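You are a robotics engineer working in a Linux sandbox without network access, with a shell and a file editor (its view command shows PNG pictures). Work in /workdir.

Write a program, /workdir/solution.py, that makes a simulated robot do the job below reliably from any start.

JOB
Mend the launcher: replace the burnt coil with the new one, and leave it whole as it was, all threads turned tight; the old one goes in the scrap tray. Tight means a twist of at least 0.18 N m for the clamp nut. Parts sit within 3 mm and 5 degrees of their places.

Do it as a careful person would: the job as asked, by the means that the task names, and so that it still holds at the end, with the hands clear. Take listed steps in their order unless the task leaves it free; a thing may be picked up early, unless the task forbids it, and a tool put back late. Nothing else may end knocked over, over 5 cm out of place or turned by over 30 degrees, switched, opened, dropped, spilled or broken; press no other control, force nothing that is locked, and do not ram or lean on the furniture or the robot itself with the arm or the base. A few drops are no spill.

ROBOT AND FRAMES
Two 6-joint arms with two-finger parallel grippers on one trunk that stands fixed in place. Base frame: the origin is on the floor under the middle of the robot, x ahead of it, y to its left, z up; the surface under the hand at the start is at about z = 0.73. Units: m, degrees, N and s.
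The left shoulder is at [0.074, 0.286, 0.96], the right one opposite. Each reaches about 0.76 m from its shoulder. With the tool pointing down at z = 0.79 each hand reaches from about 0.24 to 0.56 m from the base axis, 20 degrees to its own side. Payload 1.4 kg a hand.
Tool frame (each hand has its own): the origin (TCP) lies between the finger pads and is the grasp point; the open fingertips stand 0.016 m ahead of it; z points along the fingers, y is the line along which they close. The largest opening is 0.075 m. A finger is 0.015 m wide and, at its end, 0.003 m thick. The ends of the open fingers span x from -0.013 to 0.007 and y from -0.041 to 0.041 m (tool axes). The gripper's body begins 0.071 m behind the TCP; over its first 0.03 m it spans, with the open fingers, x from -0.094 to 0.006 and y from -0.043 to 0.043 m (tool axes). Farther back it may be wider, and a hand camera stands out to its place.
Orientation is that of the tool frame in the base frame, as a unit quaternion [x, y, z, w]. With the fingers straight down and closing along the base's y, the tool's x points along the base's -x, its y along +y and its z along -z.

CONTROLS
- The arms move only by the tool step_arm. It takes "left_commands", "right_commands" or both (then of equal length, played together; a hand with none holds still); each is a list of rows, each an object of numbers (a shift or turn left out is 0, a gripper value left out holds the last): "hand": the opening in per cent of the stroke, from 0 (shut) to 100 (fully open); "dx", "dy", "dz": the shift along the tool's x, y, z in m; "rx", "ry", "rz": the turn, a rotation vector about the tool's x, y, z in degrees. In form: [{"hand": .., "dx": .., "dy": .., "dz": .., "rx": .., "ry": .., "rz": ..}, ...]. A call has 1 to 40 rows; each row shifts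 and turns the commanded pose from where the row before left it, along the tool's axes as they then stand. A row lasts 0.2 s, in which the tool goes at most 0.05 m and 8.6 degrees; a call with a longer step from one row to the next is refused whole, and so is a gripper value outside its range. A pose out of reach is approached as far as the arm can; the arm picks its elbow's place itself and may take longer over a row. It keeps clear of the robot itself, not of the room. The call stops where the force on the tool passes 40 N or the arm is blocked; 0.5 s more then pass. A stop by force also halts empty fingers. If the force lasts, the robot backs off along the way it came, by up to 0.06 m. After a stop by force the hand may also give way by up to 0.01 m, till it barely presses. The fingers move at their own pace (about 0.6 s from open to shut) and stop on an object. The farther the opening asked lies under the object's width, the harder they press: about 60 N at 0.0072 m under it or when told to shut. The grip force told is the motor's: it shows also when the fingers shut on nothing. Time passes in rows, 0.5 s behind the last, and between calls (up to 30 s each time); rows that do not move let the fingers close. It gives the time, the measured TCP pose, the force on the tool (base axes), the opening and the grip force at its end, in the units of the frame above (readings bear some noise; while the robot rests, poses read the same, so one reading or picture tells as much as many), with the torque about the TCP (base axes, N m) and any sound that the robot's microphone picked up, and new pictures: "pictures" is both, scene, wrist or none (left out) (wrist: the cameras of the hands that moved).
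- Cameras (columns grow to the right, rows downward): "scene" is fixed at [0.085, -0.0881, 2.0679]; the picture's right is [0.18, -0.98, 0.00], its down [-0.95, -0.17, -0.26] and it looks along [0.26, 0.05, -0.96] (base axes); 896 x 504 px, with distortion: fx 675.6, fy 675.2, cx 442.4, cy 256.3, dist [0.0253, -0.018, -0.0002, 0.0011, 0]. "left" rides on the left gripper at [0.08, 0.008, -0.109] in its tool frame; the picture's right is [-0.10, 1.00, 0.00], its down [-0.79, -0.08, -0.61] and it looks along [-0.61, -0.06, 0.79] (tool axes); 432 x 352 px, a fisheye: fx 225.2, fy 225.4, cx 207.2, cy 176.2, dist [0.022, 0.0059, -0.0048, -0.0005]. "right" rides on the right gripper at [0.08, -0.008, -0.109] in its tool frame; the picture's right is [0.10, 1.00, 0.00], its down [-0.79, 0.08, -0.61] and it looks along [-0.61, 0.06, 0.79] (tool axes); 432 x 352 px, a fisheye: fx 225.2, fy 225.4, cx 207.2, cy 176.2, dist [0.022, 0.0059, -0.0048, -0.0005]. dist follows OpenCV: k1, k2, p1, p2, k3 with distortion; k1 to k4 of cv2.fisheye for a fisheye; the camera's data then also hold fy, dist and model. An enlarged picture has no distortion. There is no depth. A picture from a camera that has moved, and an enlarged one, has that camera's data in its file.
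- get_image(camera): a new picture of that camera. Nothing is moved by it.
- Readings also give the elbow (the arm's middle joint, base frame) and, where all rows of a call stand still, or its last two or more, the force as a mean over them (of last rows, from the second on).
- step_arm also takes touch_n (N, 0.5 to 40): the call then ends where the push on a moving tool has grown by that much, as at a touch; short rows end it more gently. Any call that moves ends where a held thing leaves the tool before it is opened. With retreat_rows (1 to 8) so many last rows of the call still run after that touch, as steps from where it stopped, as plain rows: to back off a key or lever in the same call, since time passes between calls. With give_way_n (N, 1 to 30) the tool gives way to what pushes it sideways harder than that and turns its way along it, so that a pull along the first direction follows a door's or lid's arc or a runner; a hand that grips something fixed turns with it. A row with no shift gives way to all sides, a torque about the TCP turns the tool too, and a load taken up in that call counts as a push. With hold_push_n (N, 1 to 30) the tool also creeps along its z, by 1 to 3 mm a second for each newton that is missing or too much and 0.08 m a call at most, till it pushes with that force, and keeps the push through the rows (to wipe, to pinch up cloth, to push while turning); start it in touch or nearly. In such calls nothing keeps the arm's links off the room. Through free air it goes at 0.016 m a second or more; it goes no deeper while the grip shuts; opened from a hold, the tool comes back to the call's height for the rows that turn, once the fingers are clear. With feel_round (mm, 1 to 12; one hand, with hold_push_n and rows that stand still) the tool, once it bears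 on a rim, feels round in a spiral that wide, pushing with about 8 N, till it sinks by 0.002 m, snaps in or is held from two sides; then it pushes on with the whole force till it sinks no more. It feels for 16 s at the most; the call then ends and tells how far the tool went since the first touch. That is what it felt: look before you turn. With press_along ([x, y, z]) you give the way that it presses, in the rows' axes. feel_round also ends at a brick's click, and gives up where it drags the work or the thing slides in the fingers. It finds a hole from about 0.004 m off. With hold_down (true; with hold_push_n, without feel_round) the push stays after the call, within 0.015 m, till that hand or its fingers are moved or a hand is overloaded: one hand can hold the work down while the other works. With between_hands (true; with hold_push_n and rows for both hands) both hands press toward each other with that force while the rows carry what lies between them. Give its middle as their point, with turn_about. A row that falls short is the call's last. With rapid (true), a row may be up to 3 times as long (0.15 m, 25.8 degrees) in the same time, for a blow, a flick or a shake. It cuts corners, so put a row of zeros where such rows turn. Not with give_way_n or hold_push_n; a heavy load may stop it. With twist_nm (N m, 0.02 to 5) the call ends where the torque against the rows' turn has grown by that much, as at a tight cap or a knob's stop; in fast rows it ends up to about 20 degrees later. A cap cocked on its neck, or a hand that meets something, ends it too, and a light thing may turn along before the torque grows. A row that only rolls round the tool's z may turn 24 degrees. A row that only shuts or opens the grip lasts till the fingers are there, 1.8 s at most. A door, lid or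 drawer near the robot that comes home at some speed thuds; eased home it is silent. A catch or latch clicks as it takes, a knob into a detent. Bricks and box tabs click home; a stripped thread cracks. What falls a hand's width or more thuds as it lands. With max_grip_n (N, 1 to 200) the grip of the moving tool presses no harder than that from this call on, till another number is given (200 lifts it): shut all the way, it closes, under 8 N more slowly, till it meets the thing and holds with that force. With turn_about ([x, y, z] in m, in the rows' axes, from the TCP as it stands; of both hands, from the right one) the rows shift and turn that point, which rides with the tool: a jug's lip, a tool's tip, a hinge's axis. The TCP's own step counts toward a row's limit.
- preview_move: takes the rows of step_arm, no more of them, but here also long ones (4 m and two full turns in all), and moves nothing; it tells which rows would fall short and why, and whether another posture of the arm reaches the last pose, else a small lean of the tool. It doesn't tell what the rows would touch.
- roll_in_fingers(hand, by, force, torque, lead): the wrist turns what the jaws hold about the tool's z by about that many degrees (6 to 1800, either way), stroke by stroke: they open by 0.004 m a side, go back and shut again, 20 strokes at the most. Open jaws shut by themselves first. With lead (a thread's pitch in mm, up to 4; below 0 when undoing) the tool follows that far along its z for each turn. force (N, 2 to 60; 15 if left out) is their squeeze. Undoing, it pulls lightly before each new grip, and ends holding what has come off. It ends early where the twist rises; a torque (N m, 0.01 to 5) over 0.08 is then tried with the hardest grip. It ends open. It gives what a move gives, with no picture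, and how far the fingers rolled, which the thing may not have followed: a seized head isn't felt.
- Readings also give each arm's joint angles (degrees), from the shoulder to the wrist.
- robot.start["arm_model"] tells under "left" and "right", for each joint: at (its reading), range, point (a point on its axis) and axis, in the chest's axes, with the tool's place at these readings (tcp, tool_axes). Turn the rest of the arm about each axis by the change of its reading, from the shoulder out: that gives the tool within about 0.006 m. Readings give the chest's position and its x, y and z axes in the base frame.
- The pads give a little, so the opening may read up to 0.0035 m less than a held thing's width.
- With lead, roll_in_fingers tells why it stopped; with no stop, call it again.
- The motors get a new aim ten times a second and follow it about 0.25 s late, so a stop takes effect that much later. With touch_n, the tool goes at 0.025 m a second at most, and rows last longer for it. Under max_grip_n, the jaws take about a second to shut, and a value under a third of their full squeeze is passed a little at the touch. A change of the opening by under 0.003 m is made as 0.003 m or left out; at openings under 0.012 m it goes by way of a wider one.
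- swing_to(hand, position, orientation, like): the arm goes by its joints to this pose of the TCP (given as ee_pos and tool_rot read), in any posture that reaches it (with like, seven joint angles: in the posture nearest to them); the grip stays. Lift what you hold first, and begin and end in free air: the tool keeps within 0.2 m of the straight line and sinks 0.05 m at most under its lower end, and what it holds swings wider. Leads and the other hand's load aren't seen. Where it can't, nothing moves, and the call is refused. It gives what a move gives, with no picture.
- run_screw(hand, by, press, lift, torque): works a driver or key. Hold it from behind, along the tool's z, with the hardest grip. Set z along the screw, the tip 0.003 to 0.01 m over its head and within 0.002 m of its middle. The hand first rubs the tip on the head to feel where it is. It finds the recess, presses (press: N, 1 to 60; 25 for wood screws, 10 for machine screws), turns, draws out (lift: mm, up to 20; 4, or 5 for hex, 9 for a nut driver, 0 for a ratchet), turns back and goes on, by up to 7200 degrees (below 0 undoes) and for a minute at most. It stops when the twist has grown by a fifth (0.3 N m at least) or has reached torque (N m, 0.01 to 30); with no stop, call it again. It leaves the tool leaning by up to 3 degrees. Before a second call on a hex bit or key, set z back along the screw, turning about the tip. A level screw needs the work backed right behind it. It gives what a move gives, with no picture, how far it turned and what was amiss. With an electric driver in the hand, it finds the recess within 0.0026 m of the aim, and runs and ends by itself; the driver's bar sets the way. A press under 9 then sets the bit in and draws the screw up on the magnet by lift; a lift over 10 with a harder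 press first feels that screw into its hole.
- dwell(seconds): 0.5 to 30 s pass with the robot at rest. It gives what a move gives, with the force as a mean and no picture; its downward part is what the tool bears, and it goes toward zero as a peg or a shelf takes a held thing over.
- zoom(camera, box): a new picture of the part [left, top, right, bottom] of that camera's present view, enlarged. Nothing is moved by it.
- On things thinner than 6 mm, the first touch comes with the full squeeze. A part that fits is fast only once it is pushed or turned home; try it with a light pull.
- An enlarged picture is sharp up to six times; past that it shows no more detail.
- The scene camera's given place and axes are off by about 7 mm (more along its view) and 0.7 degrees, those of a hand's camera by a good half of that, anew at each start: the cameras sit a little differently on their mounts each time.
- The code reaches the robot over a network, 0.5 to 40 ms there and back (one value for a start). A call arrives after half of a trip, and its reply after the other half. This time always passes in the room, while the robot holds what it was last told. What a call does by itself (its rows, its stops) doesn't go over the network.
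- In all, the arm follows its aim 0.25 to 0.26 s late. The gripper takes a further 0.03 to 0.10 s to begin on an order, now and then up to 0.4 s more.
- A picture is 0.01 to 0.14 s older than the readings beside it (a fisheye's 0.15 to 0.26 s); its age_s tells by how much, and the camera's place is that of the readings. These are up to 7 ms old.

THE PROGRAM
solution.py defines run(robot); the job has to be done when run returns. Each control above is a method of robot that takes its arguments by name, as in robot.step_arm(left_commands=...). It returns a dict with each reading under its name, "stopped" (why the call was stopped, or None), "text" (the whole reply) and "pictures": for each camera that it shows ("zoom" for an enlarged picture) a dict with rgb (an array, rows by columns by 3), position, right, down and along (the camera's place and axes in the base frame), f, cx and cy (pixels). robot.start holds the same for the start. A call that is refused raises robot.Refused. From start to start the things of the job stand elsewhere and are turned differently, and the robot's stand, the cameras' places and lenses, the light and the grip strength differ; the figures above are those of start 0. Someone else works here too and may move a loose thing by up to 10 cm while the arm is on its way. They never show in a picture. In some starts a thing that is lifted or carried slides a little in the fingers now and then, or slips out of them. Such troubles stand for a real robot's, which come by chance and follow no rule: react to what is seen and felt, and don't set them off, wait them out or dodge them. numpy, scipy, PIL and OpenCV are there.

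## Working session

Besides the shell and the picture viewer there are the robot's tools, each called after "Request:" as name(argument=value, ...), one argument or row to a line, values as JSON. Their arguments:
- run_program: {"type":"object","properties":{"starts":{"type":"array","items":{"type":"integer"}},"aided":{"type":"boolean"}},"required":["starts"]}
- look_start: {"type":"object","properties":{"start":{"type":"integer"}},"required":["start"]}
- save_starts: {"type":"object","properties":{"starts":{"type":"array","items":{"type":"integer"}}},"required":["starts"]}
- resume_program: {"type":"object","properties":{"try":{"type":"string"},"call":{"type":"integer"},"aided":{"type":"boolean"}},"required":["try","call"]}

Start 0 reads:
t: 0.0
left_ee_pos: [0.2672, 0.0547, 0.9593]
left_tool_rot: [0.002, 1.0, -0.004, -0.001]
left_contact_force: [-0.5, 0.4, 0.3]
left_moment: [0.0, -0.01, 0.01]
left_gripper_width: 0.0749
left_grasp_force: 0.1
left_joint angles: [44.1, 17.2, 0.0, 89.4, 73.1, 89.6, 43.9]
left_elbow: [0.1299, 0.2322, 1.212]
right_ee_pos: [0.2281, -0.4946, 0.9919]
right_tool_rot: [0.002, 1.0, -0.004, -0.002]
right_contact_force: [0.0, 0.1, 0.1]
right_moment: [-0.04, 0.01, 0.02]
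right_gripper_width: 0.0749
right_grasp_force: 0.0
right_joint angles: [-42.3, 3.3, 0.0, 98.6, 78.0, 90.5, -42.0]
right_elbow: [0.0859, -0.3239, 1.2242]
chest position: [0.0001, 0.0001, 0.9601]
chest axes: [[1.0, 0.0, 0.0], [0.0, 1.0, 0.0], [0.0, 0.0, 1.0]]
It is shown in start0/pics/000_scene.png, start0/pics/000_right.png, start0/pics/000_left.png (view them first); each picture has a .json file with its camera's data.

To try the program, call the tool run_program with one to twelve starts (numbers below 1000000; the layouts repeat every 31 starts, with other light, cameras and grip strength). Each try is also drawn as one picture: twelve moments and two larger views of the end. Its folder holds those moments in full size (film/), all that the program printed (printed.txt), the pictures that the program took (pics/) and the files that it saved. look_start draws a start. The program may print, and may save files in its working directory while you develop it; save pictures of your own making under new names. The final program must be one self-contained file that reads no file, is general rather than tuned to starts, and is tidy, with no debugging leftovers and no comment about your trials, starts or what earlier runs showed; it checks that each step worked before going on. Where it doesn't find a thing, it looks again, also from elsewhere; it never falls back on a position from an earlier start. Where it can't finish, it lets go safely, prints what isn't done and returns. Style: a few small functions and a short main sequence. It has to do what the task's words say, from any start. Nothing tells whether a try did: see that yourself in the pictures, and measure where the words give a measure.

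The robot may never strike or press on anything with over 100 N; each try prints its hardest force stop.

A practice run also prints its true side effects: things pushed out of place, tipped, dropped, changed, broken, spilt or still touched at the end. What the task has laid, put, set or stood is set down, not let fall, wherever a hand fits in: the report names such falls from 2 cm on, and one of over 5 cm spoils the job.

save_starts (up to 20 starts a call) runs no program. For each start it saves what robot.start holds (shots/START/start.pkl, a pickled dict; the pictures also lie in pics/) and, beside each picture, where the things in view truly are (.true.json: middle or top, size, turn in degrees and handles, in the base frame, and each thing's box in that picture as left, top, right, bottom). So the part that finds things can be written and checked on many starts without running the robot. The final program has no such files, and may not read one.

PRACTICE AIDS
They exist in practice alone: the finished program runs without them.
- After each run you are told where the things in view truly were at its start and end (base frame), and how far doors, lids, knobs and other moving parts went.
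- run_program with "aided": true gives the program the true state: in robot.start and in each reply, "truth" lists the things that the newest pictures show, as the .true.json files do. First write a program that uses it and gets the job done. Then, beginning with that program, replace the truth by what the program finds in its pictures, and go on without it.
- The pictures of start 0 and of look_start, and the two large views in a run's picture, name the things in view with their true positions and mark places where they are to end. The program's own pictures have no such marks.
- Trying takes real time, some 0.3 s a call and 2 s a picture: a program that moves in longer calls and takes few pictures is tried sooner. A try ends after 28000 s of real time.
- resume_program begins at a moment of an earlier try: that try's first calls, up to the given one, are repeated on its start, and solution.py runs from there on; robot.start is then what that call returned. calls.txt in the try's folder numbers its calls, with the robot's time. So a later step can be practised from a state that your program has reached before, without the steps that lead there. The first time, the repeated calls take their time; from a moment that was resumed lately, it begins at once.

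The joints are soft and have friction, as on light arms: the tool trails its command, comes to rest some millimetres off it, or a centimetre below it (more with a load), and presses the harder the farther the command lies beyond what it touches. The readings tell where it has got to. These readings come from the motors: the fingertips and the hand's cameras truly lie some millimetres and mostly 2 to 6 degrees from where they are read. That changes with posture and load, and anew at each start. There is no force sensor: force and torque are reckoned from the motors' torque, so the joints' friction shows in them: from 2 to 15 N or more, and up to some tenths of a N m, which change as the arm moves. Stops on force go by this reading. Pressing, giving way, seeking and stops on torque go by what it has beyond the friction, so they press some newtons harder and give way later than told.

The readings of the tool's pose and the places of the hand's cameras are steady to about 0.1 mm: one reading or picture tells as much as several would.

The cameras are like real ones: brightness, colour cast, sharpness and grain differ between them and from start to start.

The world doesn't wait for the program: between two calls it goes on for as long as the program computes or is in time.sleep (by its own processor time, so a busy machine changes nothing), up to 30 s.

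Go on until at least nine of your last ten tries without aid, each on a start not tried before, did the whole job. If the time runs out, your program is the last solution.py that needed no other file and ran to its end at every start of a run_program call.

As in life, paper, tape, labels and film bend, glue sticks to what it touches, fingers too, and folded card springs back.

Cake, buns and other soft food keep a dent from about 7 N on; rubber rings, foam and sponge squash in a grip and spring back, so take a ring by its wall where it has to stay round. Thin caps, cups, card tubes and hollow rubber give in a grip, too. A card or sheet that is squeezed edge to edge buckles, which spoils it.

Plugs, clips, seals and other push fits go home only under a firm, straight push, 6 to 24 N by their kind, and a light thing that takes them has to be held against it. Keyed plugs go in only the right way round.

```bash
cd /workdir; ls -laR . | head -50; cat start0/pics/*.json
```

```text
.:
total 16
drwxr-xr-x  4 agent agent 4096 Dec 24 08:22 .
drwxr-xr-x 22 root  root  4096 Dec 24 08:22 ..
drwxr-xr-x  2 agent agent 4096 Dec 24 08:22 pics
drwxr-xr-x  3 agent agent 4096 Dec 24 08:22 start0

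./pics:
total 8
drwxr-xr-x 2 agent agent 4096 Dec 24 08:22 .
drwxr-xr-x 4 agent agent 4096 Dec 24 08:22 ..

./start0:
total 12
drwxr-xr-x 3 agent agent 4096 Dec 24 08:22 .
drwxr-xr-x 4 agent agent 4096 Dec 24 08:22 ..
drwxr-xr-x 2 agent agent 4096 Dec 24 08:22 pics

./start0/pics:
total 1052
drwxr-xr-x 2 agent agent   4096 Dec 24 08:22 .
drwxr-xr-x 3 agent agent   4096 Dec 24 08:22 ..
-rw-r--r-- 1 agent agent    275 Jan  1  1970 000_left.json
-rw-r--r-- 1 agent agent 223275 Jan  1  1970 000_left.png
-rw-r--r-- 1 agent agent    275 Jan  1  1970 000_right.json
-rw-r--r-- 1 agent agent 233250 Jan  1  1970 000_right.png
-rw-r--r-- 1 agent agent    276 Jan  1  1970 000_scene.json
-rw-r--r-- 1 agent agent 595874 Jan  1  1970 000_scene.png
{"position": [0.1884, 0.0642, 1.0684], "right": [0.1016, 0.9948, -0.0089], "down": [0.7876, -0.075, 0.6116], "along": [0.6076, -0.0692, -0.7911], "f": 225.2, "cx": 207.2, "cy": 176.2, "fy": 225.4, "dist": [0.022, 0.0059, -0.0048, -0.0005], "model": "fisheye", "age_s": 0.231}{"position": [0.1482, -0.5012, 1.1016], "right": [-0.0929, 0.9956, -0.0087], "down": [0.7896, 0.079, 0.6086], "along": [0.6066, 0.0497, -0.7935], "f": 225.2, "cx": 207.2, "cy": 176.2, "fy": 225.4, "dist": [0.022, 0.0059, -0.0048, -0.0005], "model": "fisheye", "age_s": 0.189}{"position": [0.085, -0.0881, 2.0679], "right": [0.1775, -0.9841, 0.0], "down": [-0.9496, -0.1713, -0.2626], "along": [0.2584, 0.0466, -0.9649], "f": 675.6, "cx": 442.4, "cy": 256.3, "fy": 675.2, "dist": [0.0253, -0.018, -0.0002, 0.0011, 0], "model": "radial", "age_s": 0.039}
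```

View /workdir/start0/pics/000_scene.png

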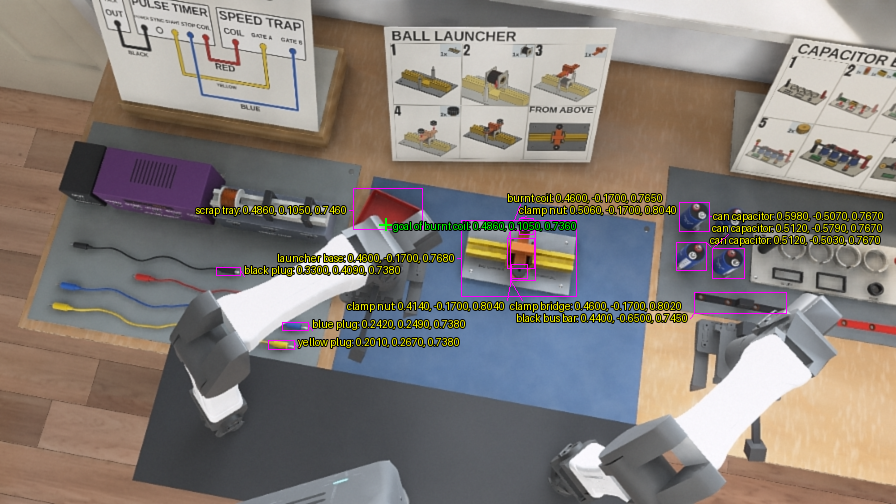

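View /workdir/start0/pics/000_right.png

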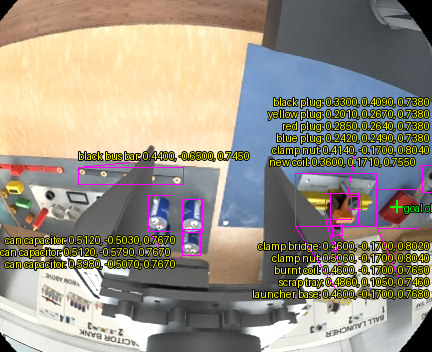

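View /workdir/start0/pics/000_left.png

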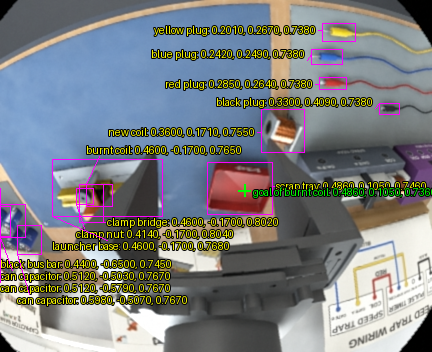

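Request:
save_starts(
  starts=[0,1,2,3,4,5,6,7,8,9,10,11,12,13,14,15,16,17,18,19],
)

```text
shots/0: start.pkl, pics/000_scene.true.json, pics/000_right.true.json, pics/000_left.true.json
shots/1: start.pkl, pics/000_scene.true.json, pics/000_right.true.json, pics/000_left.true.json
shots/2: start.pkl, pics/000_scene.true.json, pics/000_right.true.json, pics/000_left.true.json
shots/3: start.pkl, pics/000_scene.true.json, pics/000_right.true.json, pics/000_left.true.json
shots/4: start.pkl, pics/000_scene.true.json, pics/000_right.true.json, pics/000_left.true.json
shots/5: start.pkl, pics/000_scene.true.json, pics/000_right.true.json, pics/000_left.true.json
shots/6: start.pkl, pics/000_scene.true.json, pics/000_right.true.json, pics/000_left.true.json
shots/7: start.pkl, pics/000_scene.true.json, pics/000_right.true.json, pics/000_left.true.json
shots/8: start.pkl, pics/000_scene.true.json, pics/000_right.true.json, pics/000_left.true.json
shots/9: start.pkl, pics/000_scene.true.json, pics/000_right.true.json, pics/000_left.true.json
shots/10: start.pkl, pics/000_scene.true.json, pics/000_right.true.json, pics/000_left.true.json
shots/11: start.pkl, pics/000_scene.true.json, pics/000_right.true.json, pics/000_left.true.json
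shots/12: start.pkl, pics/000_scene.true.json, pics/000_right.true.json, pics/000_left.true.json
shots/13: start.pkl, pics/000_scene.true.json, pics/000_right.true.json, pics/000_left.true.json
shots/14: start.pkl, pics/000_scene.true.json, pics/000_right.true.json, pics/000_left.true.json
shots/15: start.pkl, pics/000_scene.true.json, pics/000_right.true.json, pics/000_left.true.json
shots/16: start.pkl, pics/000_scene.true.json, pics/000_right.true.json, pics/000_left.true.json
shots/17: start.pkl, pics/000_scene.true.json, pics/000_right.true.json, pics/000_left.true.json
shots/18: start.pkl, pics/000_scene.true.json, pics/000_right.true.json, pics/000_left.true.json
shots/19: start.pkl, pics/000_scene.true.json, pics/000_right.true.json, pics/000_left.true.json
```

```bash
cd /workdir; ls -R shots | head -40; cat shots/0/pics/*scene*.true.json; nproc; free -g; python3 -c "import cv2,scipy,numpy,sys;print(cv2.__version__,scipy.__version__,numpy.__version__,sys.version)"; pip list 2>/dev/null
```

```text
shots:
0
1
10
11
12
13
14
15
16
17
18
19
2
3
4
5
6
7
8
9

shots/0:
pics
start.pkl

shots/0/pics:
000_left.json
000_left.png
000_left.true.json
000_right.json
000_right.png
000_right.true.json
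000_scene.json
000_scene.png
000_scene.true.json

shots/1:
pics
start.pkl
{"time_s": 0.0, "things": [{"name": "new coil", "centre": [0.36, 0.171, 0.755], "size": [0.044, 0.046, 0.046], "yaw": 72.0, "tilt": 0, "foot_top_z": [0.732, 0.778]}, {"name": "clamp bridge", "centre": [0.46, -0.17, 0.802], "size": [0.046, 0.116, 0.026], "yaw": -90.0, "tilt": 0, "foot_top_z": [0.789, 0.815], "box": [510, 230, 535, 280]}, {"name": "clamp nut", "centre": [0.414, -0.17, 0.804], "size": [0.027, 0.027, 0.018], "yaw": -90.0, "tilt": 0, "foot_top_z": [0.795, 0.813], "box": [511, 264, 527, 278]}, {"name": "clamp nut", "centre": [0.506, -0.17, 0.804], "size": [0.027, 0.027, 0.018], "yaw": -90.0, "tilt": 0, "foot_top_z": [0.795, 0.813], "box": [519, 218, 533, 234]}, {"name": "burnt coil", "centre": [0.46, -0.17, 0.765], "size": [0.044, 0.046, 0.046], "yaw": -90.0, "tilt": 0, "foot_top_z": [0.742, 0.788], "box": [507, 238, 534, 268]}, {"name": "scrap tray", "top": [0.486, 0.105, 0.736], "size": [0.114, 0.094], "yaw": -106.0}, {"name": "blue plug", "centre": [0.242, 0.249, 0.738], "size": [0.012, 0.012, 0.052], "yaw": 179.0, "tilt": 90, "foot_top_z": [0.731, 0.745], "box": [282, 322, 308, 330]}, {"name": "red plug", "centre": [0.285, 0.264, 0.738], "size": [0.012, 0.012, 0.048], "yaw": 179.0, "tilt": 90, "foot_top_z": [0.731, 0.745]}, {"name": "yellow plug", "centre": [0.201, 0.267, 0.738], "size": [0.012, 0.012, 0.052], "yaw": 1.0, "tilt": 90, "foot_top_z": [0.731, 0.745], "box": [268, 340, 294, 349]}, {"name": "scrap tray", "centre": [0.486, 0.105, 0.746], "size": [0.12, 0.1, 0.028], "yaw": -106.0, "tilt": 0, "foot_top_z": [0.732, 0.76], "box": [353, 188, 422, 229]}, {"name": "black bus bar", "centre": [0.44, -0.65, 0.745], "size": [0.238, 0.015, 0.027], "yaw": 89.0, "tilt": 0, "foot_top_z":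 [0.732, 0.759], "box": [694, 292, 786, 313]}, {"name": "launcher base", "centre": [0.46, -0.17, 0.768], "size": [0.22, 0.124, 0.072], "yaw": -90.0, "tilt": 0, "foot_top_z": [0.732, 0.804], "box": [461, 220, 576, 296]}, {"name": "can capacitor", "centre": [0.512, -0.503, 0.767], "size": [0.04, 0.046, 0.07], "yaw": -120.0, "tilt": 0, "foot_top_z": [0.732, 0.803], "box": [676, 242, 706, 270]}, {"name": "can capacitor", "centre": [0.512, -0.579, 0.767], "size": [0.04, 0.046, 0.07], "yaw": -65.0, "tilt": 0, "foot_top_z": [0.732, 0.803], "box": [712, 248, 744, 278]}, {"name": "black plug", "centre": [0.33, 0.409, 0.738], "size": [0.012, 0.012, 0.048], "yaw": 1.0, "tilt": 90, "foot_top_z": [0.731, 0.745], "box": [216, 267, 240, 275]}, {"name": "can capacitor", "centre": [0.598, -0.507, 0.767], "size": [0.04, 0.046, 0.07], "yaw": -50.0, "tilt": 0, "foot_top_z": [0.732, 0.803], "box": [679, 202, 709, 231]}]}2
               total        used        free      shared  buff/cache   available
Mem:               3           0           3           0           0           3
Swap:              0           0           0
4.12.0 1.16.1 2.3.5 3.13.15 (main, Aug  5 2026, 12:25:43) [GCC 15.3.0]
```

Request:
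save_starts(
  starts=[20,21,22,23,24,25,26,27,28,29,30],
)

```text
shots/20: start.pkl, pics/000_scene.true.json, pics/000_right.true.json, pics/000_left.true.json
shots/21: start.pkl, pics/000_scene.true.json, pics/000_right.true.json, pics/000_left.true.json
shots/22: start.pkl, pics/000_scene.true.json, pics/000_right.true.json, pics/000_left.true.json
shots/23: start.pkl, pics/000_scene.true.json, pics/000_right.true.json, pics/000_left.true.json
shots/24: start.pkl, pics/000_scene.true.json, pics/000_right.true.json, pics/000_left.true.json
shots/25: start.pkl, pics/000_scene.true.json, pics/000_right.true.json, pics/000_left.true.json
shots/26: start.pkl, pics/000_scene.true.json, pics/000_right.true.json, pics/000_left.true.json
shots/27: start.pkl, pics/000_scene.true.json, pics/000_right.true.json, pics/000_left.true.json
shots/28: start.pkl, pics/000_scene.true.json, pics/000_right.true.json, pics/000_left.true.json
shots/29: start.pkl, pics/000_scene.true.json, pics/000_right.true.json, pics/000_left.true.json
shots/30: start.pkl, pics/000_scene.true.json, pics/000_right.true.json, pics/000_left.true.json
```

```bash
cd /workdir; cat > /tmp/a.py <<'E'
import json,pickle,numpy as np
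for s in range(31):
    t=json.load(open(f'shots/{s}/pics/000_scene.true.json'))['things']
    st=pickle.load(open(f'shots/{s}/start.pkl','rb'))
    o=[]
    for n in ['launcher base','burnt coil','clamp bridge','new coil','scrap tray']:
        for x in t:
            if x['name']==n and 'centre' in x: o.append(f"{n[:6]} {x['centre']} {x['yaw']}")
    print(s,' | '.join(o))
    print('    ',st['left_ee_pos'],st['right_ee_pos'],st['chest position'],st['pictures']['scene']['position'], sorted(set(x['name'] for x in t)-{'launcher base','burnt coil','clamp bridge','new coil','scrap tray','clamp nut'}))
st=pickle.load(open(f'shots/0/start.pkl','rb'))
for k,v in st.items():
    if k!='pictures': print(k,v)
print({k:v for k,v in st['pictures']['left'].items() if k!='rgb'})
E
python3 /tmp/a.py
```

```text
0 launch [0.46, -0.17, 0.768] -90.0 | burnt  [0.46, -0.17, 0.765] -90.0 | clamp  [0.46, -0.17, 0.802] -90.0 | new co [0.36, 0.171, 0.755] 72.0 | scrap  [0.486, 0.105, 0.746] -106.0
     [0.2672, 0.0547, 0.9593] [0.2281, -0.4946, 0.9919] [0.0001, 0.0001, 0.9601] [ 0.085  -0.0881  2.0679] ['black bus bar', 'black plug', 'blue plug', 'can capacitor', 'red plug', 'yellow plug']
1 launch [0.51, -0.07, 0.768] -90.0 | burnt  [0.51, -0.07, 0.765] -90.0 | clamp  [0.51, -0.07, 0.802] -90.0 | new co [0.381, 0.135, 0.755] 156.0 | scrap  [0.326, 0.023, 0.746] -174.0
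     [0.3124, 0.1179, 0.9592] [0.2973, -0.1489, 1.0215] [0.0, -0.0001, 0.9598] [ 0.0275 -0.5693  1.3445] ['blue plug', 'red plug', 'yellow plug']
2 launch [0.46, -0.17, 0.768] -90.0 | burnt  [0.46, -0.17, 0.765] -90.0 | clamp  [0.46, -0.17, 0.802] -90.0 | new co [0.318, -0.108, 0.755] 47.0 | scrap  [0.404, 0.078, 0.746] -70.0
     [0.2671, 0.0562, 0.9591] [0.3353, -0.2747, 0.9588] [0.0001, -0.0, 0.9602] [-0.1184  0.424   1.871 ] ['black plug', 'blue plug', 'can capacitor', 'leaflet', 'red plug', 'yellow plug']
3 launch [0.51, -0.17, 0.768] -90.0 | burnt  [0.51, -0.17, 0.765] -90.0 | clamp  [0.51, -0.17, 0.802] -90.0 | new co [0.369, -0.238, 0.755] -44.0 | scrap  [0.526, 0.087, 0.746] -85.0
     [0.2718, 0.0337, 0.9588] [0.3186, -0.2334, 0.9587] [0.0001, 0.0001, 0.9599] [ 0.0774 -1.2479  1.8644] ['blue plug', 'can capacitor', 'red plug', 'yellow plug']
4 launch [0.46, -0.02, 0.768] -90.0 | burnt  [0.46, -0.02, 0.765] -90.0 | clamp  [0.46, -0.02, 0.802] -90.0 | new co [0.423, 0.15, 0.755] -139.0 | scrap  [0.281, 0.11, 0.746] -142.0
     [0.3529, 0.1781, 0.9588] [0.2676, -0.4496, 0.9925] [-0.0001, 0.0001, 0.9601] [0.1013 0.0839 1.7828] ['black bus bar', 'blue plug', 'can capacitor', 'leaflet', 'red plug', 'yellow plug']
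5 launch [0.56, -0.22, 0.768] -90.0 | burnt  [0.56, -0.22, 0.765] -90.0 | clamp  [0.56, -0.22, 0.802] -90.0 | new co [0.407, -0.228, 0.755] -103.0 | scrap  [0.513, 0.073, 0.746] -123.0
     [0.2711, 0.0394, 0.959] [0.3049, -0.2504, 1.0034] [0.0001, 0.0001, 0.9601] [ 0.2431 -0.7067  1.3572] ['black plug', 'blue plug', 'red plug', 'yellow plug']
6 launch [0.51, -0.17, 0.768] -90.0 | burnt  [0.51, -0.17, 0.765] -90.0 | clamp  [0.51, -0.17, 0.802] -90.0 | new co [0.4, -0.201, 0.755] -40.0 | scrap  [0.325, 0.001, 0.746] -147.0
     [0.2695, 0.0411, 0.9878] [0.288, -0.2709, 0.9588] [0.0002, 0.0002, 0.9599] [ 0.2336 -0.7942  1.3781] ['blue plug', 'can capacitor', 'red plug', 'yellow plug']
7 launch [0.46, -0.12, 0.768] -90.0 | burnt  [0.46, -0.12, 0.765] -90.0 | clamp  [0.46, -0.12, 0.802] -90.0 | new co [0.326, -0.119, 0.755] 5.0 | scrap  [0.364, 0.088, 0.746] 23.0
     [0.2728, 0.0291, 0.9793] [0.3654, -0.3055, 0.9589] [-0.0001, 0.0002, 0.9599] [0.0966 0.8842 1.4997] ['black bus bar', 'blue plug', 'can capacitor', 'red plug', 'yellow plug']
8 launch [0.51, -0.07, 0.768] -90.0 | burnt  [0.51, -0.07, 0.765] -90.0 | clamp  [0.51, -0.07, 0.802] -90.0 | new co [0.396, 0.19, 0.755] -25.0 | scrap  [0.301, 0.056, 0.746] -117.0
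     [0.3167, 0.1047, 0.9592] [0.3085, -0.1277, 0.9592] [0.0001, -0.0, 0.9601] [0.1875 0.7314 1.3241] ['blue plug', 'can capacitor', 'red plug', 'yellow plug']
9 launch [0.46, -0.17, 0.768] -90.0 | burnt  [0.46, -0.17, 0.765] -90.0 | clamp  [0.46, -0.17, 0.802] -90.0 | new co [0.326, -0.029, 0.755] 60.0 | scrap  [0.439, 0.069, 0.746] -78.0
     [0.2673, 0.0559, 0.9593] [0.3163, -0.2363, 1.0187] [-0.0001, -0.0001, 0.96] [0.1359 0.7625 1.6984] ['black plug', 'blue plug', 'can capacitor', 'red plug', 'yellow plug']
10 launch [0.46, -0.07, 0.768] -90.0 | burnt  [0.46, -0.07, 0.765] -90.0 | clamp  [0.46, -0.07, 0.802] -90.0 | new co [0.306, 0.103, 0.755] 115.0 | scrap  [0.471, 0.183, 0.746] -88.0
     [0.2588, 0.0882, 1.0087] [0.3478, -0.1869, 0.959] [-0.0, 0.0001, 0.9601] [-0.0158 -0.1498  1.9798] ['black bus bar', 'blue plug', 'can capacitor', 'leaflet', 'red plug', 'yellow plug']
11 launch [0.51, -0.22, 0.768] -90.0 | burnt  [0.51, -0.22, 0.765] -90.0 | clamp  [0.51, -0.22, 0.802] -90.0 | new co [0.358, -0.097, 0.755] -129.0 | scrap  [0.529, -0.013, 0.746] -68.0
     [0.2743, 0.0063, 0.9826] [0.2876, -0.2703, 0.9589] [0.0, 0.0002, 0.9599] [ 0.0393 -1.1549  1.4758] ['black plug', 'blue plug', 'can capacitor', 'red plug', 'yellow plug']
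12 launch [0.51, -0.22, 0.768] -90.0 | burnt  [0.51, -0.22, 0.765] -90.0 | clamp  [0.51, -0.22, 0.802] -90.0 | new co [0.313, -0.07, 0.755] -35.0 | scrap  [0.553, -0.025, 0.746] -100.0
     [0.2736, 0.0194, 0.9588] [0.3433, -0.2803, 0.9892] [0.0001, 0.0001, 0.96] [ 0.2019 -0.9276  1.7424] ['black plug', 'blue plug', 'can capacitor', 'red plug', 'yellow plug']
13 launch [0.46, -0.12, 0.768] -90.0 | burnt  [0.46, -0.12, 0.765] -90.0 | clamp  [0.46, -0.12, 0.802] -90.0 | new co [0.322, 0.008, 0.755] -143.0 | scrap  [0.448, 0.12, 0.746] -113.0
     [0.3226, 0.0915, 0.9589] [0.3195, -0.2328, 0.9587] [0.0002, 0.0002, 0.9601] [ 0.1147 -0.2215  1.6553] ['black bus bar', 'black plug', 'blue plug', 'can capacitor', 'red plug', 'yellow plug']
14 launch [0.46, -0.12, 0.768] -90.0 | burnt  [0.46, -0.12, 0.765] -90.0 | clamp  [0.46, -0.12, 0.802] -90.0 | new co [0.331, 0.08, 0.755] 130.0 | scrap  [0.526, 0.129, 0.746] -75.0
     [0.3241, 0.0813, 0.9591] [0.3359, -0.2075, 0.959] [0.0001, -0.0001, 0.9598] [-0.0459 -1.3119  1.795 ] ['black plug', 'blue plug', 'can capacitor', 'leaflet', 'red plug', 'yellow plug']
15 launch [0.51, -0.07, 0.768] -90.0 | burnt  [0.51, -0.07, 0.765] -90.0 | clamp  [0.51, -0.07, 0.802] -90.0 | new co [0.283, 0.26, 0.754] -115.0 | scrap  [0.333, -0.015, 0.746] 78.0
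     [0.3209, 0.0925, 0.9592] [0.3072, -0.1284, 0.959] [0.0001, 0.0, 0.9599] [0.2633 0.7738 1.414 ] ['blue plug', 'can capacitor', 'red plug', 'yellow plug']
16 launch [0.46, -0.12, 0.768] -90.0 | burnt  [0.46, -0.12, 0.765] -90.0 | clamp  [0.46, -0.12, 0.802] -90.0 | new co [0.301, -0.006, 0.755] 157.0 | scrap  [0.527, 0.116, 0.746] -66.0
     [0.2661, 0.0653, 0.9908] [0.2913, -0.1631, 1.0272] [-0.0002, -0.0001, 0.96] [0.2255 0.5613 1.4846] ['blue plug', 'red plug', 'yellow plug']
17 launch [0.46, -0.22, 0.768] -90.0 | burnt  [0.46, -0.22, 0.765] -90.0 | clamp  [0.46, -0.22, 0.802] -90.0 | new co [0.274, -0.075, 0.755] 40.0 | scrap  [0.423, 0.02, 0.746] -162.0
     [0.2743, -0.0009, 0.9594] [0.3272, -0.3694, 0.9586] [0.0001, 0.0001, 0.9599] [ 0.4377 -0.8574  1.343 ] ['black bus bar', 'black plug', 'blue plug', 'can capacitor', 'red plug', 'yellow plug']
18 launch [0.46, -0.22, 0.768] -90.0 | burnt  [0.46, -0.22, 0.765] -90.0 | clamp  [0.46, -0.22, 0.802] -90.0 | new co [0.297, -0.163, 0.755] -17.0 | scrap  [0.377, -0.019, 0.746] -98.0
     [0.2735, 0.0218, 0.9864] [0.3159, -0.4025, 1.0274] [-0.0001, 0.0, 0.9601] [-0.1478 -0.8081  1.1485] ['black bus bar', 'black plug', 'blue plug', 'can capacitor', 'red plug', 'yellow plug']
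19 launch [0.46, -0.07, 0.768] -90.0 | burnt  [0.46, -0.07, 0.765] -90.0 | clamp  [0.46, -0.07, 0.802] -90.0 | new co [0.46, 0.243, 0.755] -37.0 | scrap  [0.413, 0.141, 0.746] 179.0
     [0.3044, 0.1356, 0.9591] [0.3043, -0.1371, 0.9592] [0.0, -0.0001, 0.9599] [ 0.3309 -0.5591  1.3577] ['black plug', 'blue plug', 'can capacitor', 'red plug', 'yellow plug']
20 launch [0.51, -0.17, 0.768] -90.0 | burnt  [0.51, -0.17, 0.765] -90.0 | clamp  [0.51, -0.17, 0.802] -90.0 | new co [0.276, 0.147, 0.754] -96.0 | scrap  [0.352, 0.013, 0.746] -110.0
     [0.2728, 0.033, 0.9589] [0.3472, -0.2806, 0.9589] [0.0, -0.0001, 0.9601] [0.1668 0.5844 1.4875] ['black bus bar', 'black plug', 'blue plug', 'can capacitor', 'red plug', 'yellow plug']
21 launch [0.46, -0.07, 0.768] -90.0 | burnt  [0.46, -0.07, 0.765] -90.0 | clamp  [0.46, -0.07, 0.802] -90.0 | new co [0.299, 0.021, 0.755] -125.0 | scrap  [0.349, 0.167, 0.746] 49.0
     [0.3574, 0.1704, 0.9589] [0.3481, -0.1867, 0.9592] [0.0002, -0.0001, 0.9601] [ 0.268  -0.0999  1.714 ] ['black bus bar', 'black plug', 'blue plug', 'can capacitor', 'red plug', 'yellow plug']
22 launch [0.51, -0.17, 0.768] -90.0 | burnt  [0.51, -0.17, 0.765] -90.0 | clamp  [0.51, -0.17, 0.802] -90.0 | new co [0.345, -0.047, 0.755] -133.0 | scrap  [0.439, 0.079, 0.746] -116.0
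     [0.2736, 0.0229, 0.959] [0.2911, -0.2661, 0.9969] [0.0001, -0.0001, 0.9599] [-0.0627 -0.8555  1.7051] ['black plug', 'blue plug', 'can capacitor', 'red plug', 'yellow plug']
23 launch [0.51, -0.22, 0.768] -90.0 | burnt  [0.51, -0.22, 0.765] -90.0 | clamp  [0.51, -0.22, 0.802] -90.0 | new co [0.285, 0.094, 0.755] -58.0 | scrap  [0.426, -0.002, 0.746] 119.0
     [0.2743, 0.0053, 0.959] [0.3066, -0.2493, 1.0201] [-0.0002, 0.0, 0.9599] [0.2983 0.4209 1.5658] ['black plug', 'blue plug', 'red plug', 'yellow plug']
24 launch [0.46, -0.02, 0.768] -90.0 | burnt  [0.46, -0.02, 0.765] -90.0 | clamp  [0.46, -0.02, 0.802] -90.0 | new co [0.236, 0.132, 0.755] 72.0 | scrap  [0.483, 0.183, 0.746] 110.0
     [0.3057, 0.1339, 0.959] [0.2704, -0.4449, 0.982] [-0.0, -0.0, 0.9597] [0.2407 0.6086 1.5263] ['black bus bar', 'blue plug', 'can capacitor', 'red plug', 'yellow plug']
25 launch [0.51, -0.17, 0.768] -90.0 | burnt  [0.51, -0.17, 0.765] -90.0 | clamp  [0.51, -0.17, 0.802] -90.0 | new co [0.337, 0.145, 0.755] -12.0 | scrap  [0.497, 0.065, 0.746] -56.0
     [0.2622, 0.0753, 0.9963] [0.3062, -0.2485, 1.0235] [0.0001, 0.0001, 0.96] [0.1805 0.5415 1.4629] ['black plug', 'blue plug', 'red plug', 'yellow plug']
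26 launch [0.46, -0.12, 0.768] -90.0 | burnt  [0.46, -0.12, 0.765] -90.0 | clamp  [0.46, -0.12, 0.802] -90.0 | new co [0.38, 0.125, 0.755] -19.0 | scrap  [0.281, -0.021, 0.746] -96.0
     [0.2645, 0.0692, 1.0094] [0.3108, -0.2438, 0.9979] [-0.0001, 0.0002, 0.96] [-0.0936 -0.9912  1.5617] ['black bus bar', 'blue plug', 'can capacitor', 'leaflet', 'red plug', 'yellow plug']
27 launch [0.51, -0.07, 0.768] -90.0 | burnt  [0.51, -0.07, 0.765] -90.0 | clamp  [0.51, -0.07, 0.802] -90.0 | new co [0.302, 0.234, 0.755] 145.0 | scrap  [0.467, 0.194, 0.746] 112.0
     [0.3114, 0.1218, 0.9857] [0.2992, -0.1478, 1.0242] [-0.0001, -0.0001, 0.96] [0.2579 0.9979 1.6326] ['blue plug', 'red plug', 'yellow plug']
28 launch [0.46, -0.12, 0.768] -90.0 | burnt  [0.46, -0.12, 0.765] -90.0 | clamp  [0.46, -0.12, 0.802] -90.0 | new co [0.259, -0.087, 0.755] 48.0 | scrap  [0.461, 0.106, 0.746] -116.0
     [0.2712, 0.0399, 0.9586] [0.3363, -0.2072, 0.959] [-0.0001, -0.0, 0.9599] [0.3884 0.6254 1.3827] ['black bus bar', 'blue plug', 'can capacitor', 'leaflet', 'red plug', 'yellow plug']
29 launch [0.46, -0.12, 0.768] -90.0 | burnt  [0.46, -0.12, 0.765] -90.0 | clamp  [0.46, -0.12, 0.802] -90.0 | new co [0.42, 0.088, 0.755] -88.0 | scrap  [0.301, -0.084, 0.746] -65.0
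     [0.2701, 0.0469, 0.9589] [0.2824, -0.1789, 1.0135] [0.0002, 0.0001, 0.96] [ 0.0514 -0.5996  1.4841] ['blue plug', 'can capacitor', 'red plug', 'yellow plug']
30 launch [0.46, -0.12, 0.768] -90.0 | burnt  [0.46, -0.12, 0.765] -90.0 | clamp  [0.46, -0.12, 0.802] -90.0 | new co [0.327, -0.14, 0.755] 171.0 | scrap  [0.266, 0.011, 0.746] -71.0
     [0.2727, 0.02, 0.959] [0.298, -0.2597, 1.0076] [0.0, 0.0001, 0.9601] [ 0.1188 -0.81    1.3155] ['black bus bar', 'blue plug', 'can capacitor', 'red plug', 'yellow plug']
stopped None
text t: 0.0
left_ee_pos: [0.2672, 0.0547, 0.9593]
left_tool_rot: [0.002, 1.0, -0.004, -0.001]
left_contact_force: [-0.5, 0.4, 0.3]
left_moment: [0.0, -0.01, 0.01]
left_gripper_width: 0.0749
left_grasp_force: 0.1
left_joint angles: [44.1, 17.2, 0.0, 89.4, 73.1, 89.6, 43.9]
left_elbow: [0.1299, 0.2322, 1.212]
right_ee_pos: [0.2281, -0.4946, 0.9919]
right_tool_rot: [0.002, 1.0, -0.004, -0.002]
right_contact_force: [0.0, 0.1, 0.1]
right_moment: [-0.04, 0.01, 0.02]
right_gripper_width: 0.0749
right_grasp_force: 0.0
right_joint angles: [-42.3, 3.3, 0.0, 98.6, 78.0, 90.5, -42.0]
right_elbow: [0.0859, -0.3239, 1.2242]
chest position: [0.0001, 0.0001, 0.9601]
chest axes: [[1.0, 0.0, 0.0], [0.0, 1.0, 0.0], [0.0, 0.0, 1.0]]
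t 0.0
left_ee_pos [0.2672, 0.0547, 0.9593]
left_tool_rot [0.002, 1.0, -0.004, -0.001]
left_contact_force [-0.5, 0.4, 0.3]
left_moment [0.0, -0.01, 0.01]
left_gripper_width 0.0749
left_grasp_force 0.1
left_joint angles [44.1, 17.2, 0.0, 89.4, 73.1, 89.6, 43.9]
left_elbow [0.1299, 0.2322, 1.212]
right_ee_pos [0.2281, -0.4946, 0.9919]
right_tool_rot [0.002, 1.0, -0.004, -0.002]
right_contact_force [0.0, 0.1, 0.1]
right_moment [-0.04, 0.01, 0.02]
right_gripper_width 0.0749
right_grasp_force 0.0
right_joint angles [-42.3, 3.3, 0.0, 98.6, 78.0, 90.5, -42.0]
right_elbow [0.0859, -0.3239, 1.2242]
chest position [0.0001, 0.0001, 0.9601]
chest axes [[1.0, 0.0, 0.0], [0.0, 1.0, 0.0], [0.0, 0.0, 1.0]]
arm_model {'left': {'at': [44.1, 17.22, 0.0, 89.44, 73.05, 89.58, 43.88], 'range': [[-148.0, 173.0], [-88.0, 118.0], [0.0, 0.0], [2.0, 175.0], [-88.0, 88.0], [2.0, 178.0], [-118.0, 118.0]], 'point': [[0.06, 0.3, -0.0409], [0.0743, 0.2861, 0.0], [0.0743, 0.2861, 0.0], [0.1305, 0.2317, 0.2522], [0.3113, 0.0563, 0.2394], [0.34, 0.0286, 0.1656], [0.3116, 0.0558, 0.1301]], 'axis': [[0.0, 0.0, -1.0], [0.696, 0.7181, 0.0], [0.0, 0.0, 0.0], [0.696, 0.7181, 0.0], [0.696, 0.7181, 0.0], [0.7181, -0.696, 0.005], [0.0015, 0.0088, 1.0]], 'slides': [False, False, False, False, False, False, False], 'tcp': [0.2674, 0.0548, -0.0008], 'tool_axes': [[-1.0, 0.004, 0.0015], [0.004, 1.0, -0.0088], [-0.0015, -0.0088, -1.0]]}, 'right': {'at': [-42.29, 3.27, 0.0, 98.57, 77.99, 90.5, -42.05], 'range': [[-148.0, 173.0], [-88.0, 118.0], [0.0, 0.0], [2.0, 175.0], [-88.0, 88.0], [2.0, 178.0], [-118.0, 118.0]], 'point': [[0.06, -0.3, -0.0409], [0.0748, -0.3134, 0.0], [0.0748, -0.3134, 0.0], [0.0859, -0.3236, 0.2636], [0.2724, -0.4932, 0.2721], [0.3018, -0.5199, 0.1982], [0.2725, -0.4937, 0.1628]], 'axis': [[0.0, 0.0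, 1.0], [0.6729, 0.7397, 0.0], [0.0, 0.0, 0.0], [0.6729, 0.7397, 0.0], [0.6729, 0.7397, 0.0], [-0.7397, 0.6729, -0.003], [-0.0037, -0.0085, -1.0]], 'slides': [False, False, False, False, False, False, False], 'tcp': [0.228, -0.4946, 0.0319], 'tool_axes': [[-1.0, 0.0042, 0.0036], [0.0042, 1.0, -0.0086], [-0.0037, -0.0085, -1.0]]}}
{'position': array([0.1884, 0.0642, 1.0684]), 'right': array([ 0.1016,  0.9948, -0.0089]), 'down': array([ 0.7876, -0.075 ,  0.6116]), 'along': array([ 0.6076, -0.0692, -0.7911]), 'f': 225.2, 'cx': 207.2, 'cy': 176.2, 'fy': 225.4, 'dist': array([ 0.022 ,  0.0059, -0.0048, -0.0005]), 'model': 'fisheye', 'age_s': 0.231}
```

```bash
cd /workdir; mkdir -p my; cat > /tmp/a.py <<'E'
import cv2,numpy as np
for k in range(0,31,12):
    ims=[cv2.resize(cv2.imread(f'shots/{s}/pics/000_scene.png'),(640,360),interpolation=cv2.INTER_AREA) for s in range(k,min(31,k+12))]
    for i,im in enumerate(ims): cv2.putText(im,str(k+i),(5,25),0,1,(0,0,255),2)
    while len(ims)%3: ims.append(ims[0]*0)
    cv2.imwrite(f'my/sc{k}.jpg',np.vstack([np.hstack(ims[i:i+3]) for i in range(0,len(ims),3)]))
E
python3 /tmp/a.py
```

```text
(no output)
```

View /workdir/my/sc0.jpg

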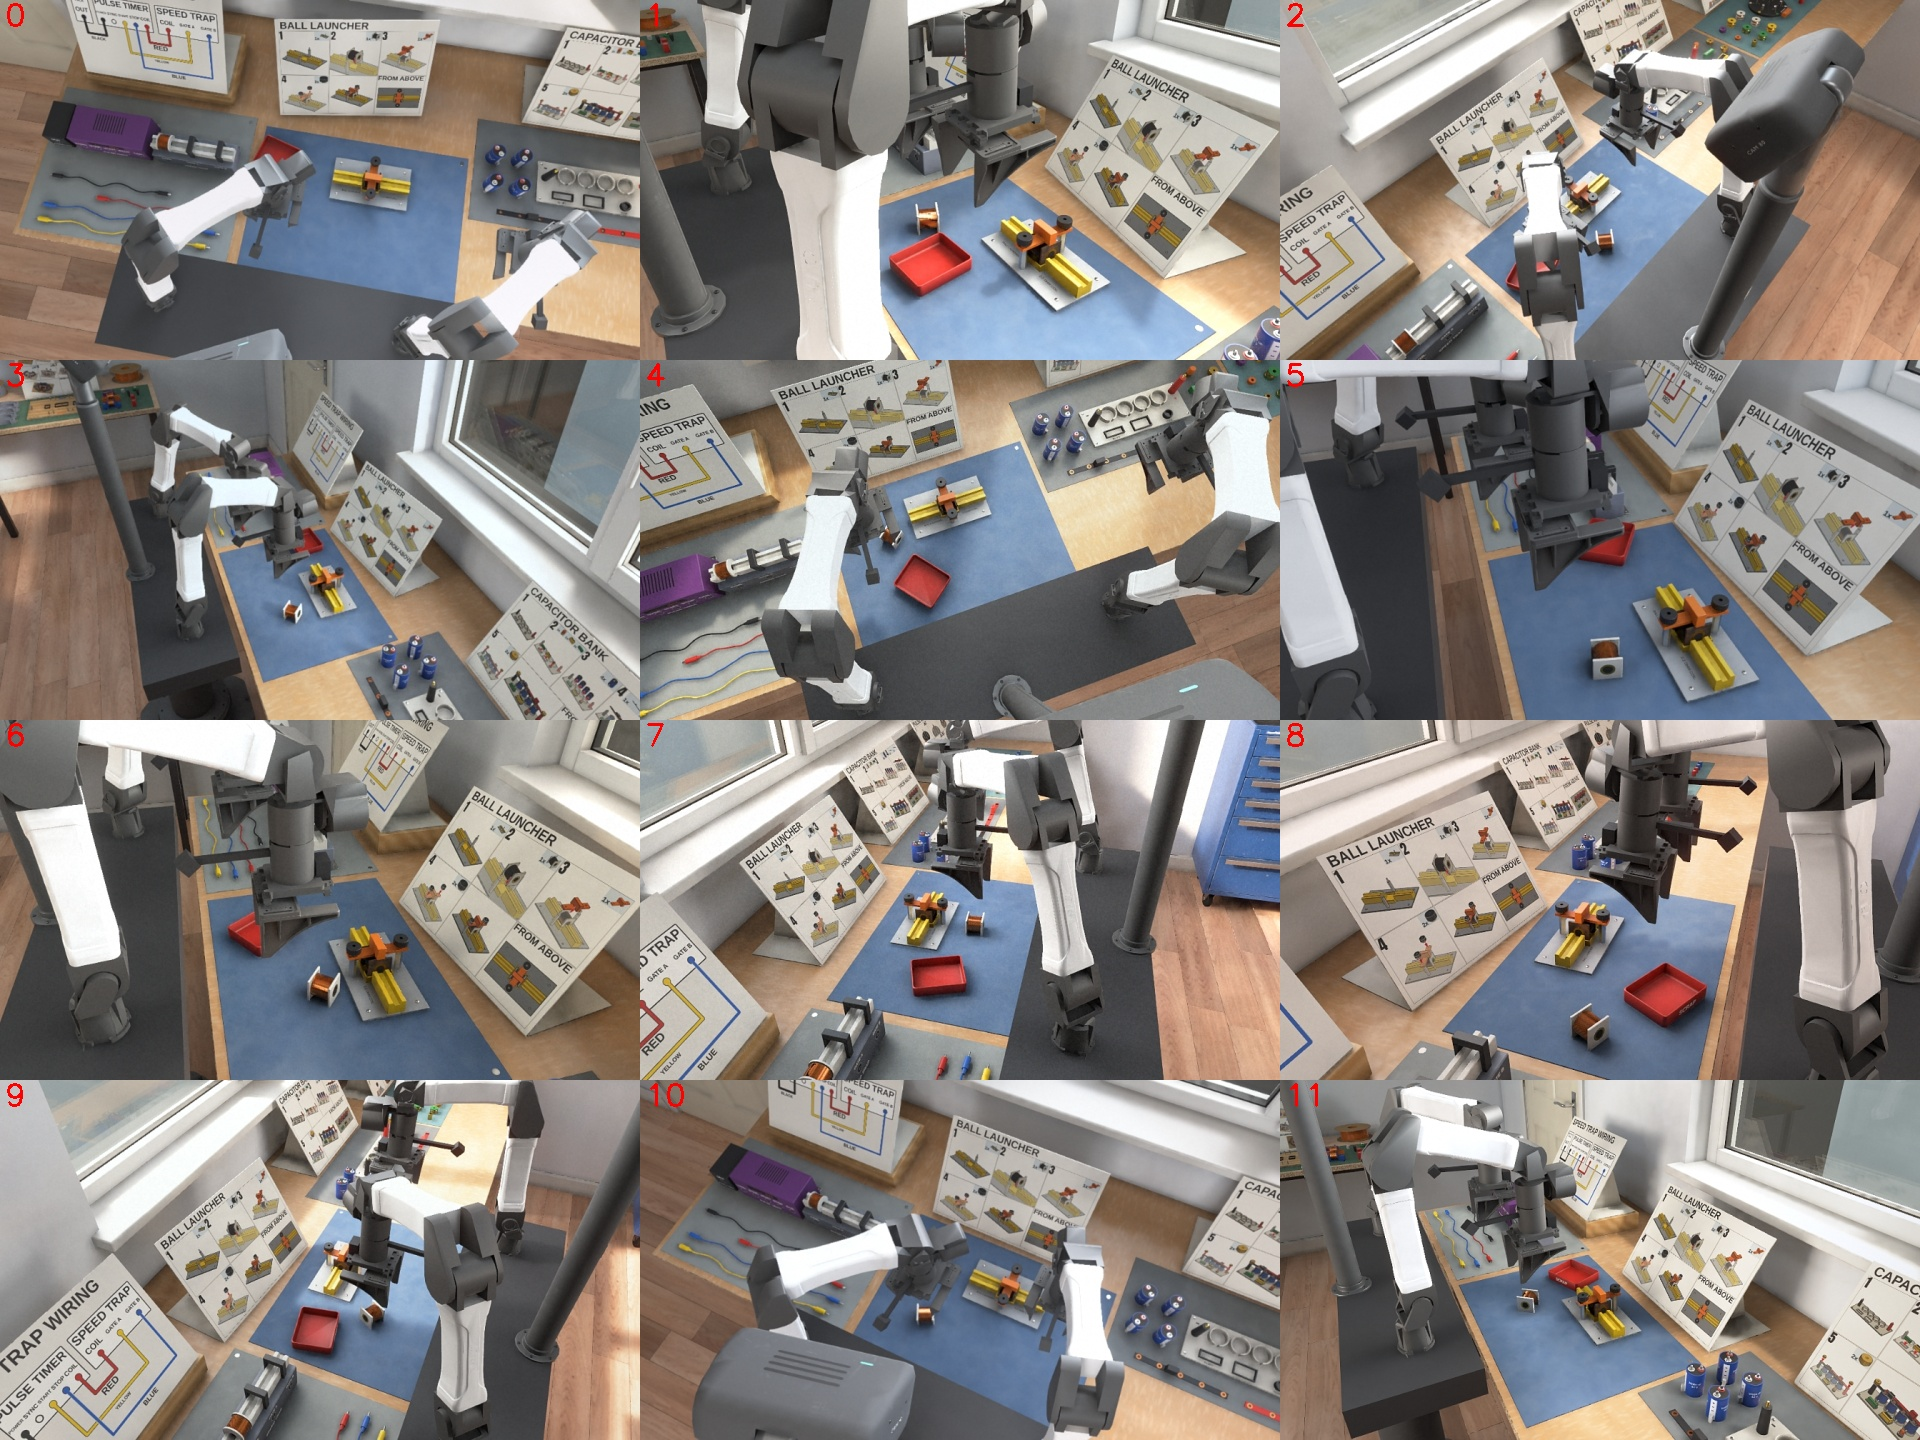

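```bash
cd /workdir; cat > solution.py <<'E'
import numpy as np, cv2, pickle
def proj(c,P):
    d=np.array(P)-c['position']
    z=d@c['along']
    return c['cx']+c['f']*(d@c['right'])/z, c['cy']+c['f']*(d@c['down'])/z, z
def run(robot):
    c=robot.start['pictures']['scene']
    print(robot.start['truth'])
    T={t['name']:t for t in robot.start['truth'] if 'centre' in t} if isinstance(robot.start['truth'],list) else None
    def z(name,box):
        r=robot.zoom(camera='scene',box=[int(b) for b in box])
        p=r['pictures']['zoom']
        print({k:v for k,v in p.items() if k!='rgb'},p['rgb'].shape, r['text'])
        cv2.imwrite(name+'.png',p['rgb'][...,::-1])
    z('card',[560,80,896,400])
    z('card2',[580,110,780,260])
    for n,s in [('launcher base',.13),('clamp bridge',.07),('new coil',.05),('scrap tray',.08)]:
        u,v,d=proj(c,T[n]['centre']); h=s*c['f']/d
        z(n.replace(' ','_'),[u-h,v-h*.75,u+h,v+h*.75])
E
```

```text
(no output)
```

Request:
run_program(
  starts=[1],
  aided=true,
)

```text
start 1: the program ran to its end; ended at 0 s after 6 calls; force stops 0; side effects: none; picture: runs/003_start1/film.png
truly, at the start (base frame, m): new coil middle [0.381, 0.135, 0.755], turned 156.0 degrees; clamp bridge middle [0.51, -0.07, 0.802], turned -90.0 degrees; clamp nut middle [0.464, -0.07, 0.804], turned -90.0 degrees; clamp nut middle [0.556, -0.07, 0.804], turned -90.0 degrees; burnt coil middle [0.51, -0.07, 0.765], turned -90.0 degrees; scrap tray top [0.326, 0.023, 0.736], turned -174.0 degrees; scrap tray middle [0.326, 0.023, 0.746], turned -174.0 degrees; blue plug middle [0.292, 0.349, 0.738], turned 179.0 degrees; red plug middle [0.335, 0.364, 0.738], turned 179.0 degrees; yellow plug middle [0.251, 0.367, 0.738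], turned 1.0 degrees; launcher base middle [0.51, -0.07, 0.768], turned -90.0 degrees
truly, at the end (base frame, m): new coil middle [0.381, 0.135, 0.755], turned 156.0 degrees; clamp bridge middle [0.51, -0.07, 0.802], turned -90.0 degrees; clamp nut middle [0.464, -0.07, 0.804], turned -90.0 degrees; clamp nut middle [0.556, -0.07, 0.804], turned -90.0 degrees; burnt coil middle [0.51, -0.07, 0.765], turned -90.0 degrees; scrap tray top [0.326, 0.023, 0.736], turned -174.0 degrees; scrap tray middle [0.326, 0.023, 0.746], turned -174.0 degrees; blue plug middle [0.292, 0.349, 0.738], turned 179.0 degrees; red plug middle [0.335, 0.364, 0.738], turned 179.0 degrees; yellow plug middle [0.251, 0.367, 0.738], turned 1.0 degrees; launcher base middle [0.51, -0.07, 0.768], turned -90.0 degrees
me': 'scrap tray', 'centre': [0.326, 0.023, 0.746], 'size': [0.12, 0.1, 0.028], 'yaw': -174.0, 'tilt': 0, 'foot_top_z': [0.732, 0.76]}, {'name': 'blue plug', 'centre': [0.292, 0.349, 0.738], 'size': [0.012, 0.012, 0.052], 'yaw': 179.0, 'tilt': 90, 'foot_top_z': [0.731, 0.745]}, {'name': 'red plug', 'centre': [0.335, 0.364, 0.738], 'size': [0.012, 0.012, 0.048], 'yaw': 179.0, 'tilt': 90, 'foot_top_z': [0.731, 0.745]}, {'name': 'yellow plug', 'centre': [0.251, 0.367, 0.738], 'size': [0.012, 0.012, 0.052], 'yaw': 1.0, 'tilt': 90, 'foot_top_z': [0.731, 0.745]}, {'name': 'launcher base', 'centre': [0.51, -0.07, 0.768], 'size': [0.22, 0.124, 0.072], 'yaw': -90.0, 'tilt': 0, 'foot_top_z': [0.732, 0.804]}]
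{'position': array([ 0.0275, -0.5693,  1.3445]), 'right': array([ 0.8564, -0.5163,  0.    ]), 'down': array([-0.274 , -0.4544, -0.8476]), 'along': array([ 0.4377,  0.7259, -0.5306]), 'f': 1069.4, 'cx': 178.5, 'cy': 278.4, 'age_s': 0.081} (506, 896, 3) 1.58 times; it has an f, cx and cy of its own
{'position': array([ 0.0275, -0.5693,  1.3445]), 'right': array([ 0.8564, -0.5163,  0.    ]), 'down': array([-0.274 , -0.4544, -0.8476]), 'along': array([ 0.4377,  0.7259, -0.5306]), 'f': 2281.5, 'cx': -349.9, 'cy': 492.9, 'age_s': 0.098} (506, 896, 3) 3.38 times; it has an f, cx and cy of its own
{'position': array([ 0.0275, -0.5693,  1.3445]), 'right': array([ 0.8564, -0.5163,  0.    ]), 'down': array([-0.274 , -0.4544, -0.8476]), 'along': array([ 0.4377,  0.7259, -0.5306]), 'f': 2279.0, 'cx': 49.2, 'cy': -79.8, 'age_s': 0.091} (506, 896, 3) 3.37 times; it has an f, cx and cy of its own
{'position': array([ 0.0275, -0.5693,  1.3445]), 'right': array([ 0.8564, -0.5163,  0.    ]), 'down': array([-0.274 , -0.4544, -0.8476]), 'along': array([ 0.4377,  0.7259, -0.5306]), 'f': 4166.6, 'cx': -300.5, 'cy': -232.2, 'age_s': 0.098} (506, 896, 3) 6.17 times; it has an f, cx and cy of its own
{'position': array([ 0.0275, -0.5693,  1.3445]), 'right': array([ 0.8564, -0.5163,  0.    ]), 'down': array([-0.274 , -0.4544, -0.8476]), 'along': array([ 0.4377,  0.7259, -0.5306]), 'f': 6574.5, 'cx': 865.3, 'cy': -299.4, 'age_s': 0.081} (506, 896, 3) 9.73 times; it has an f, cx and cy of its own
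{'position': array([ 0.0275, -0.5693,  1.3445]), 'right': array([ 0.8564, -0.5163,  0.    ]), 'down': array([-0.274 , -0.4544, -0.8476]), 'along': array([ 0.4377,  0.7259, -0.5306]), 'f': 3718.8, 'cx': 662.0, 'cy': -405.9, 'age_s': 0.098} (506, 896, 3) 5.50 times; it has an f, cx and cy of its own
```

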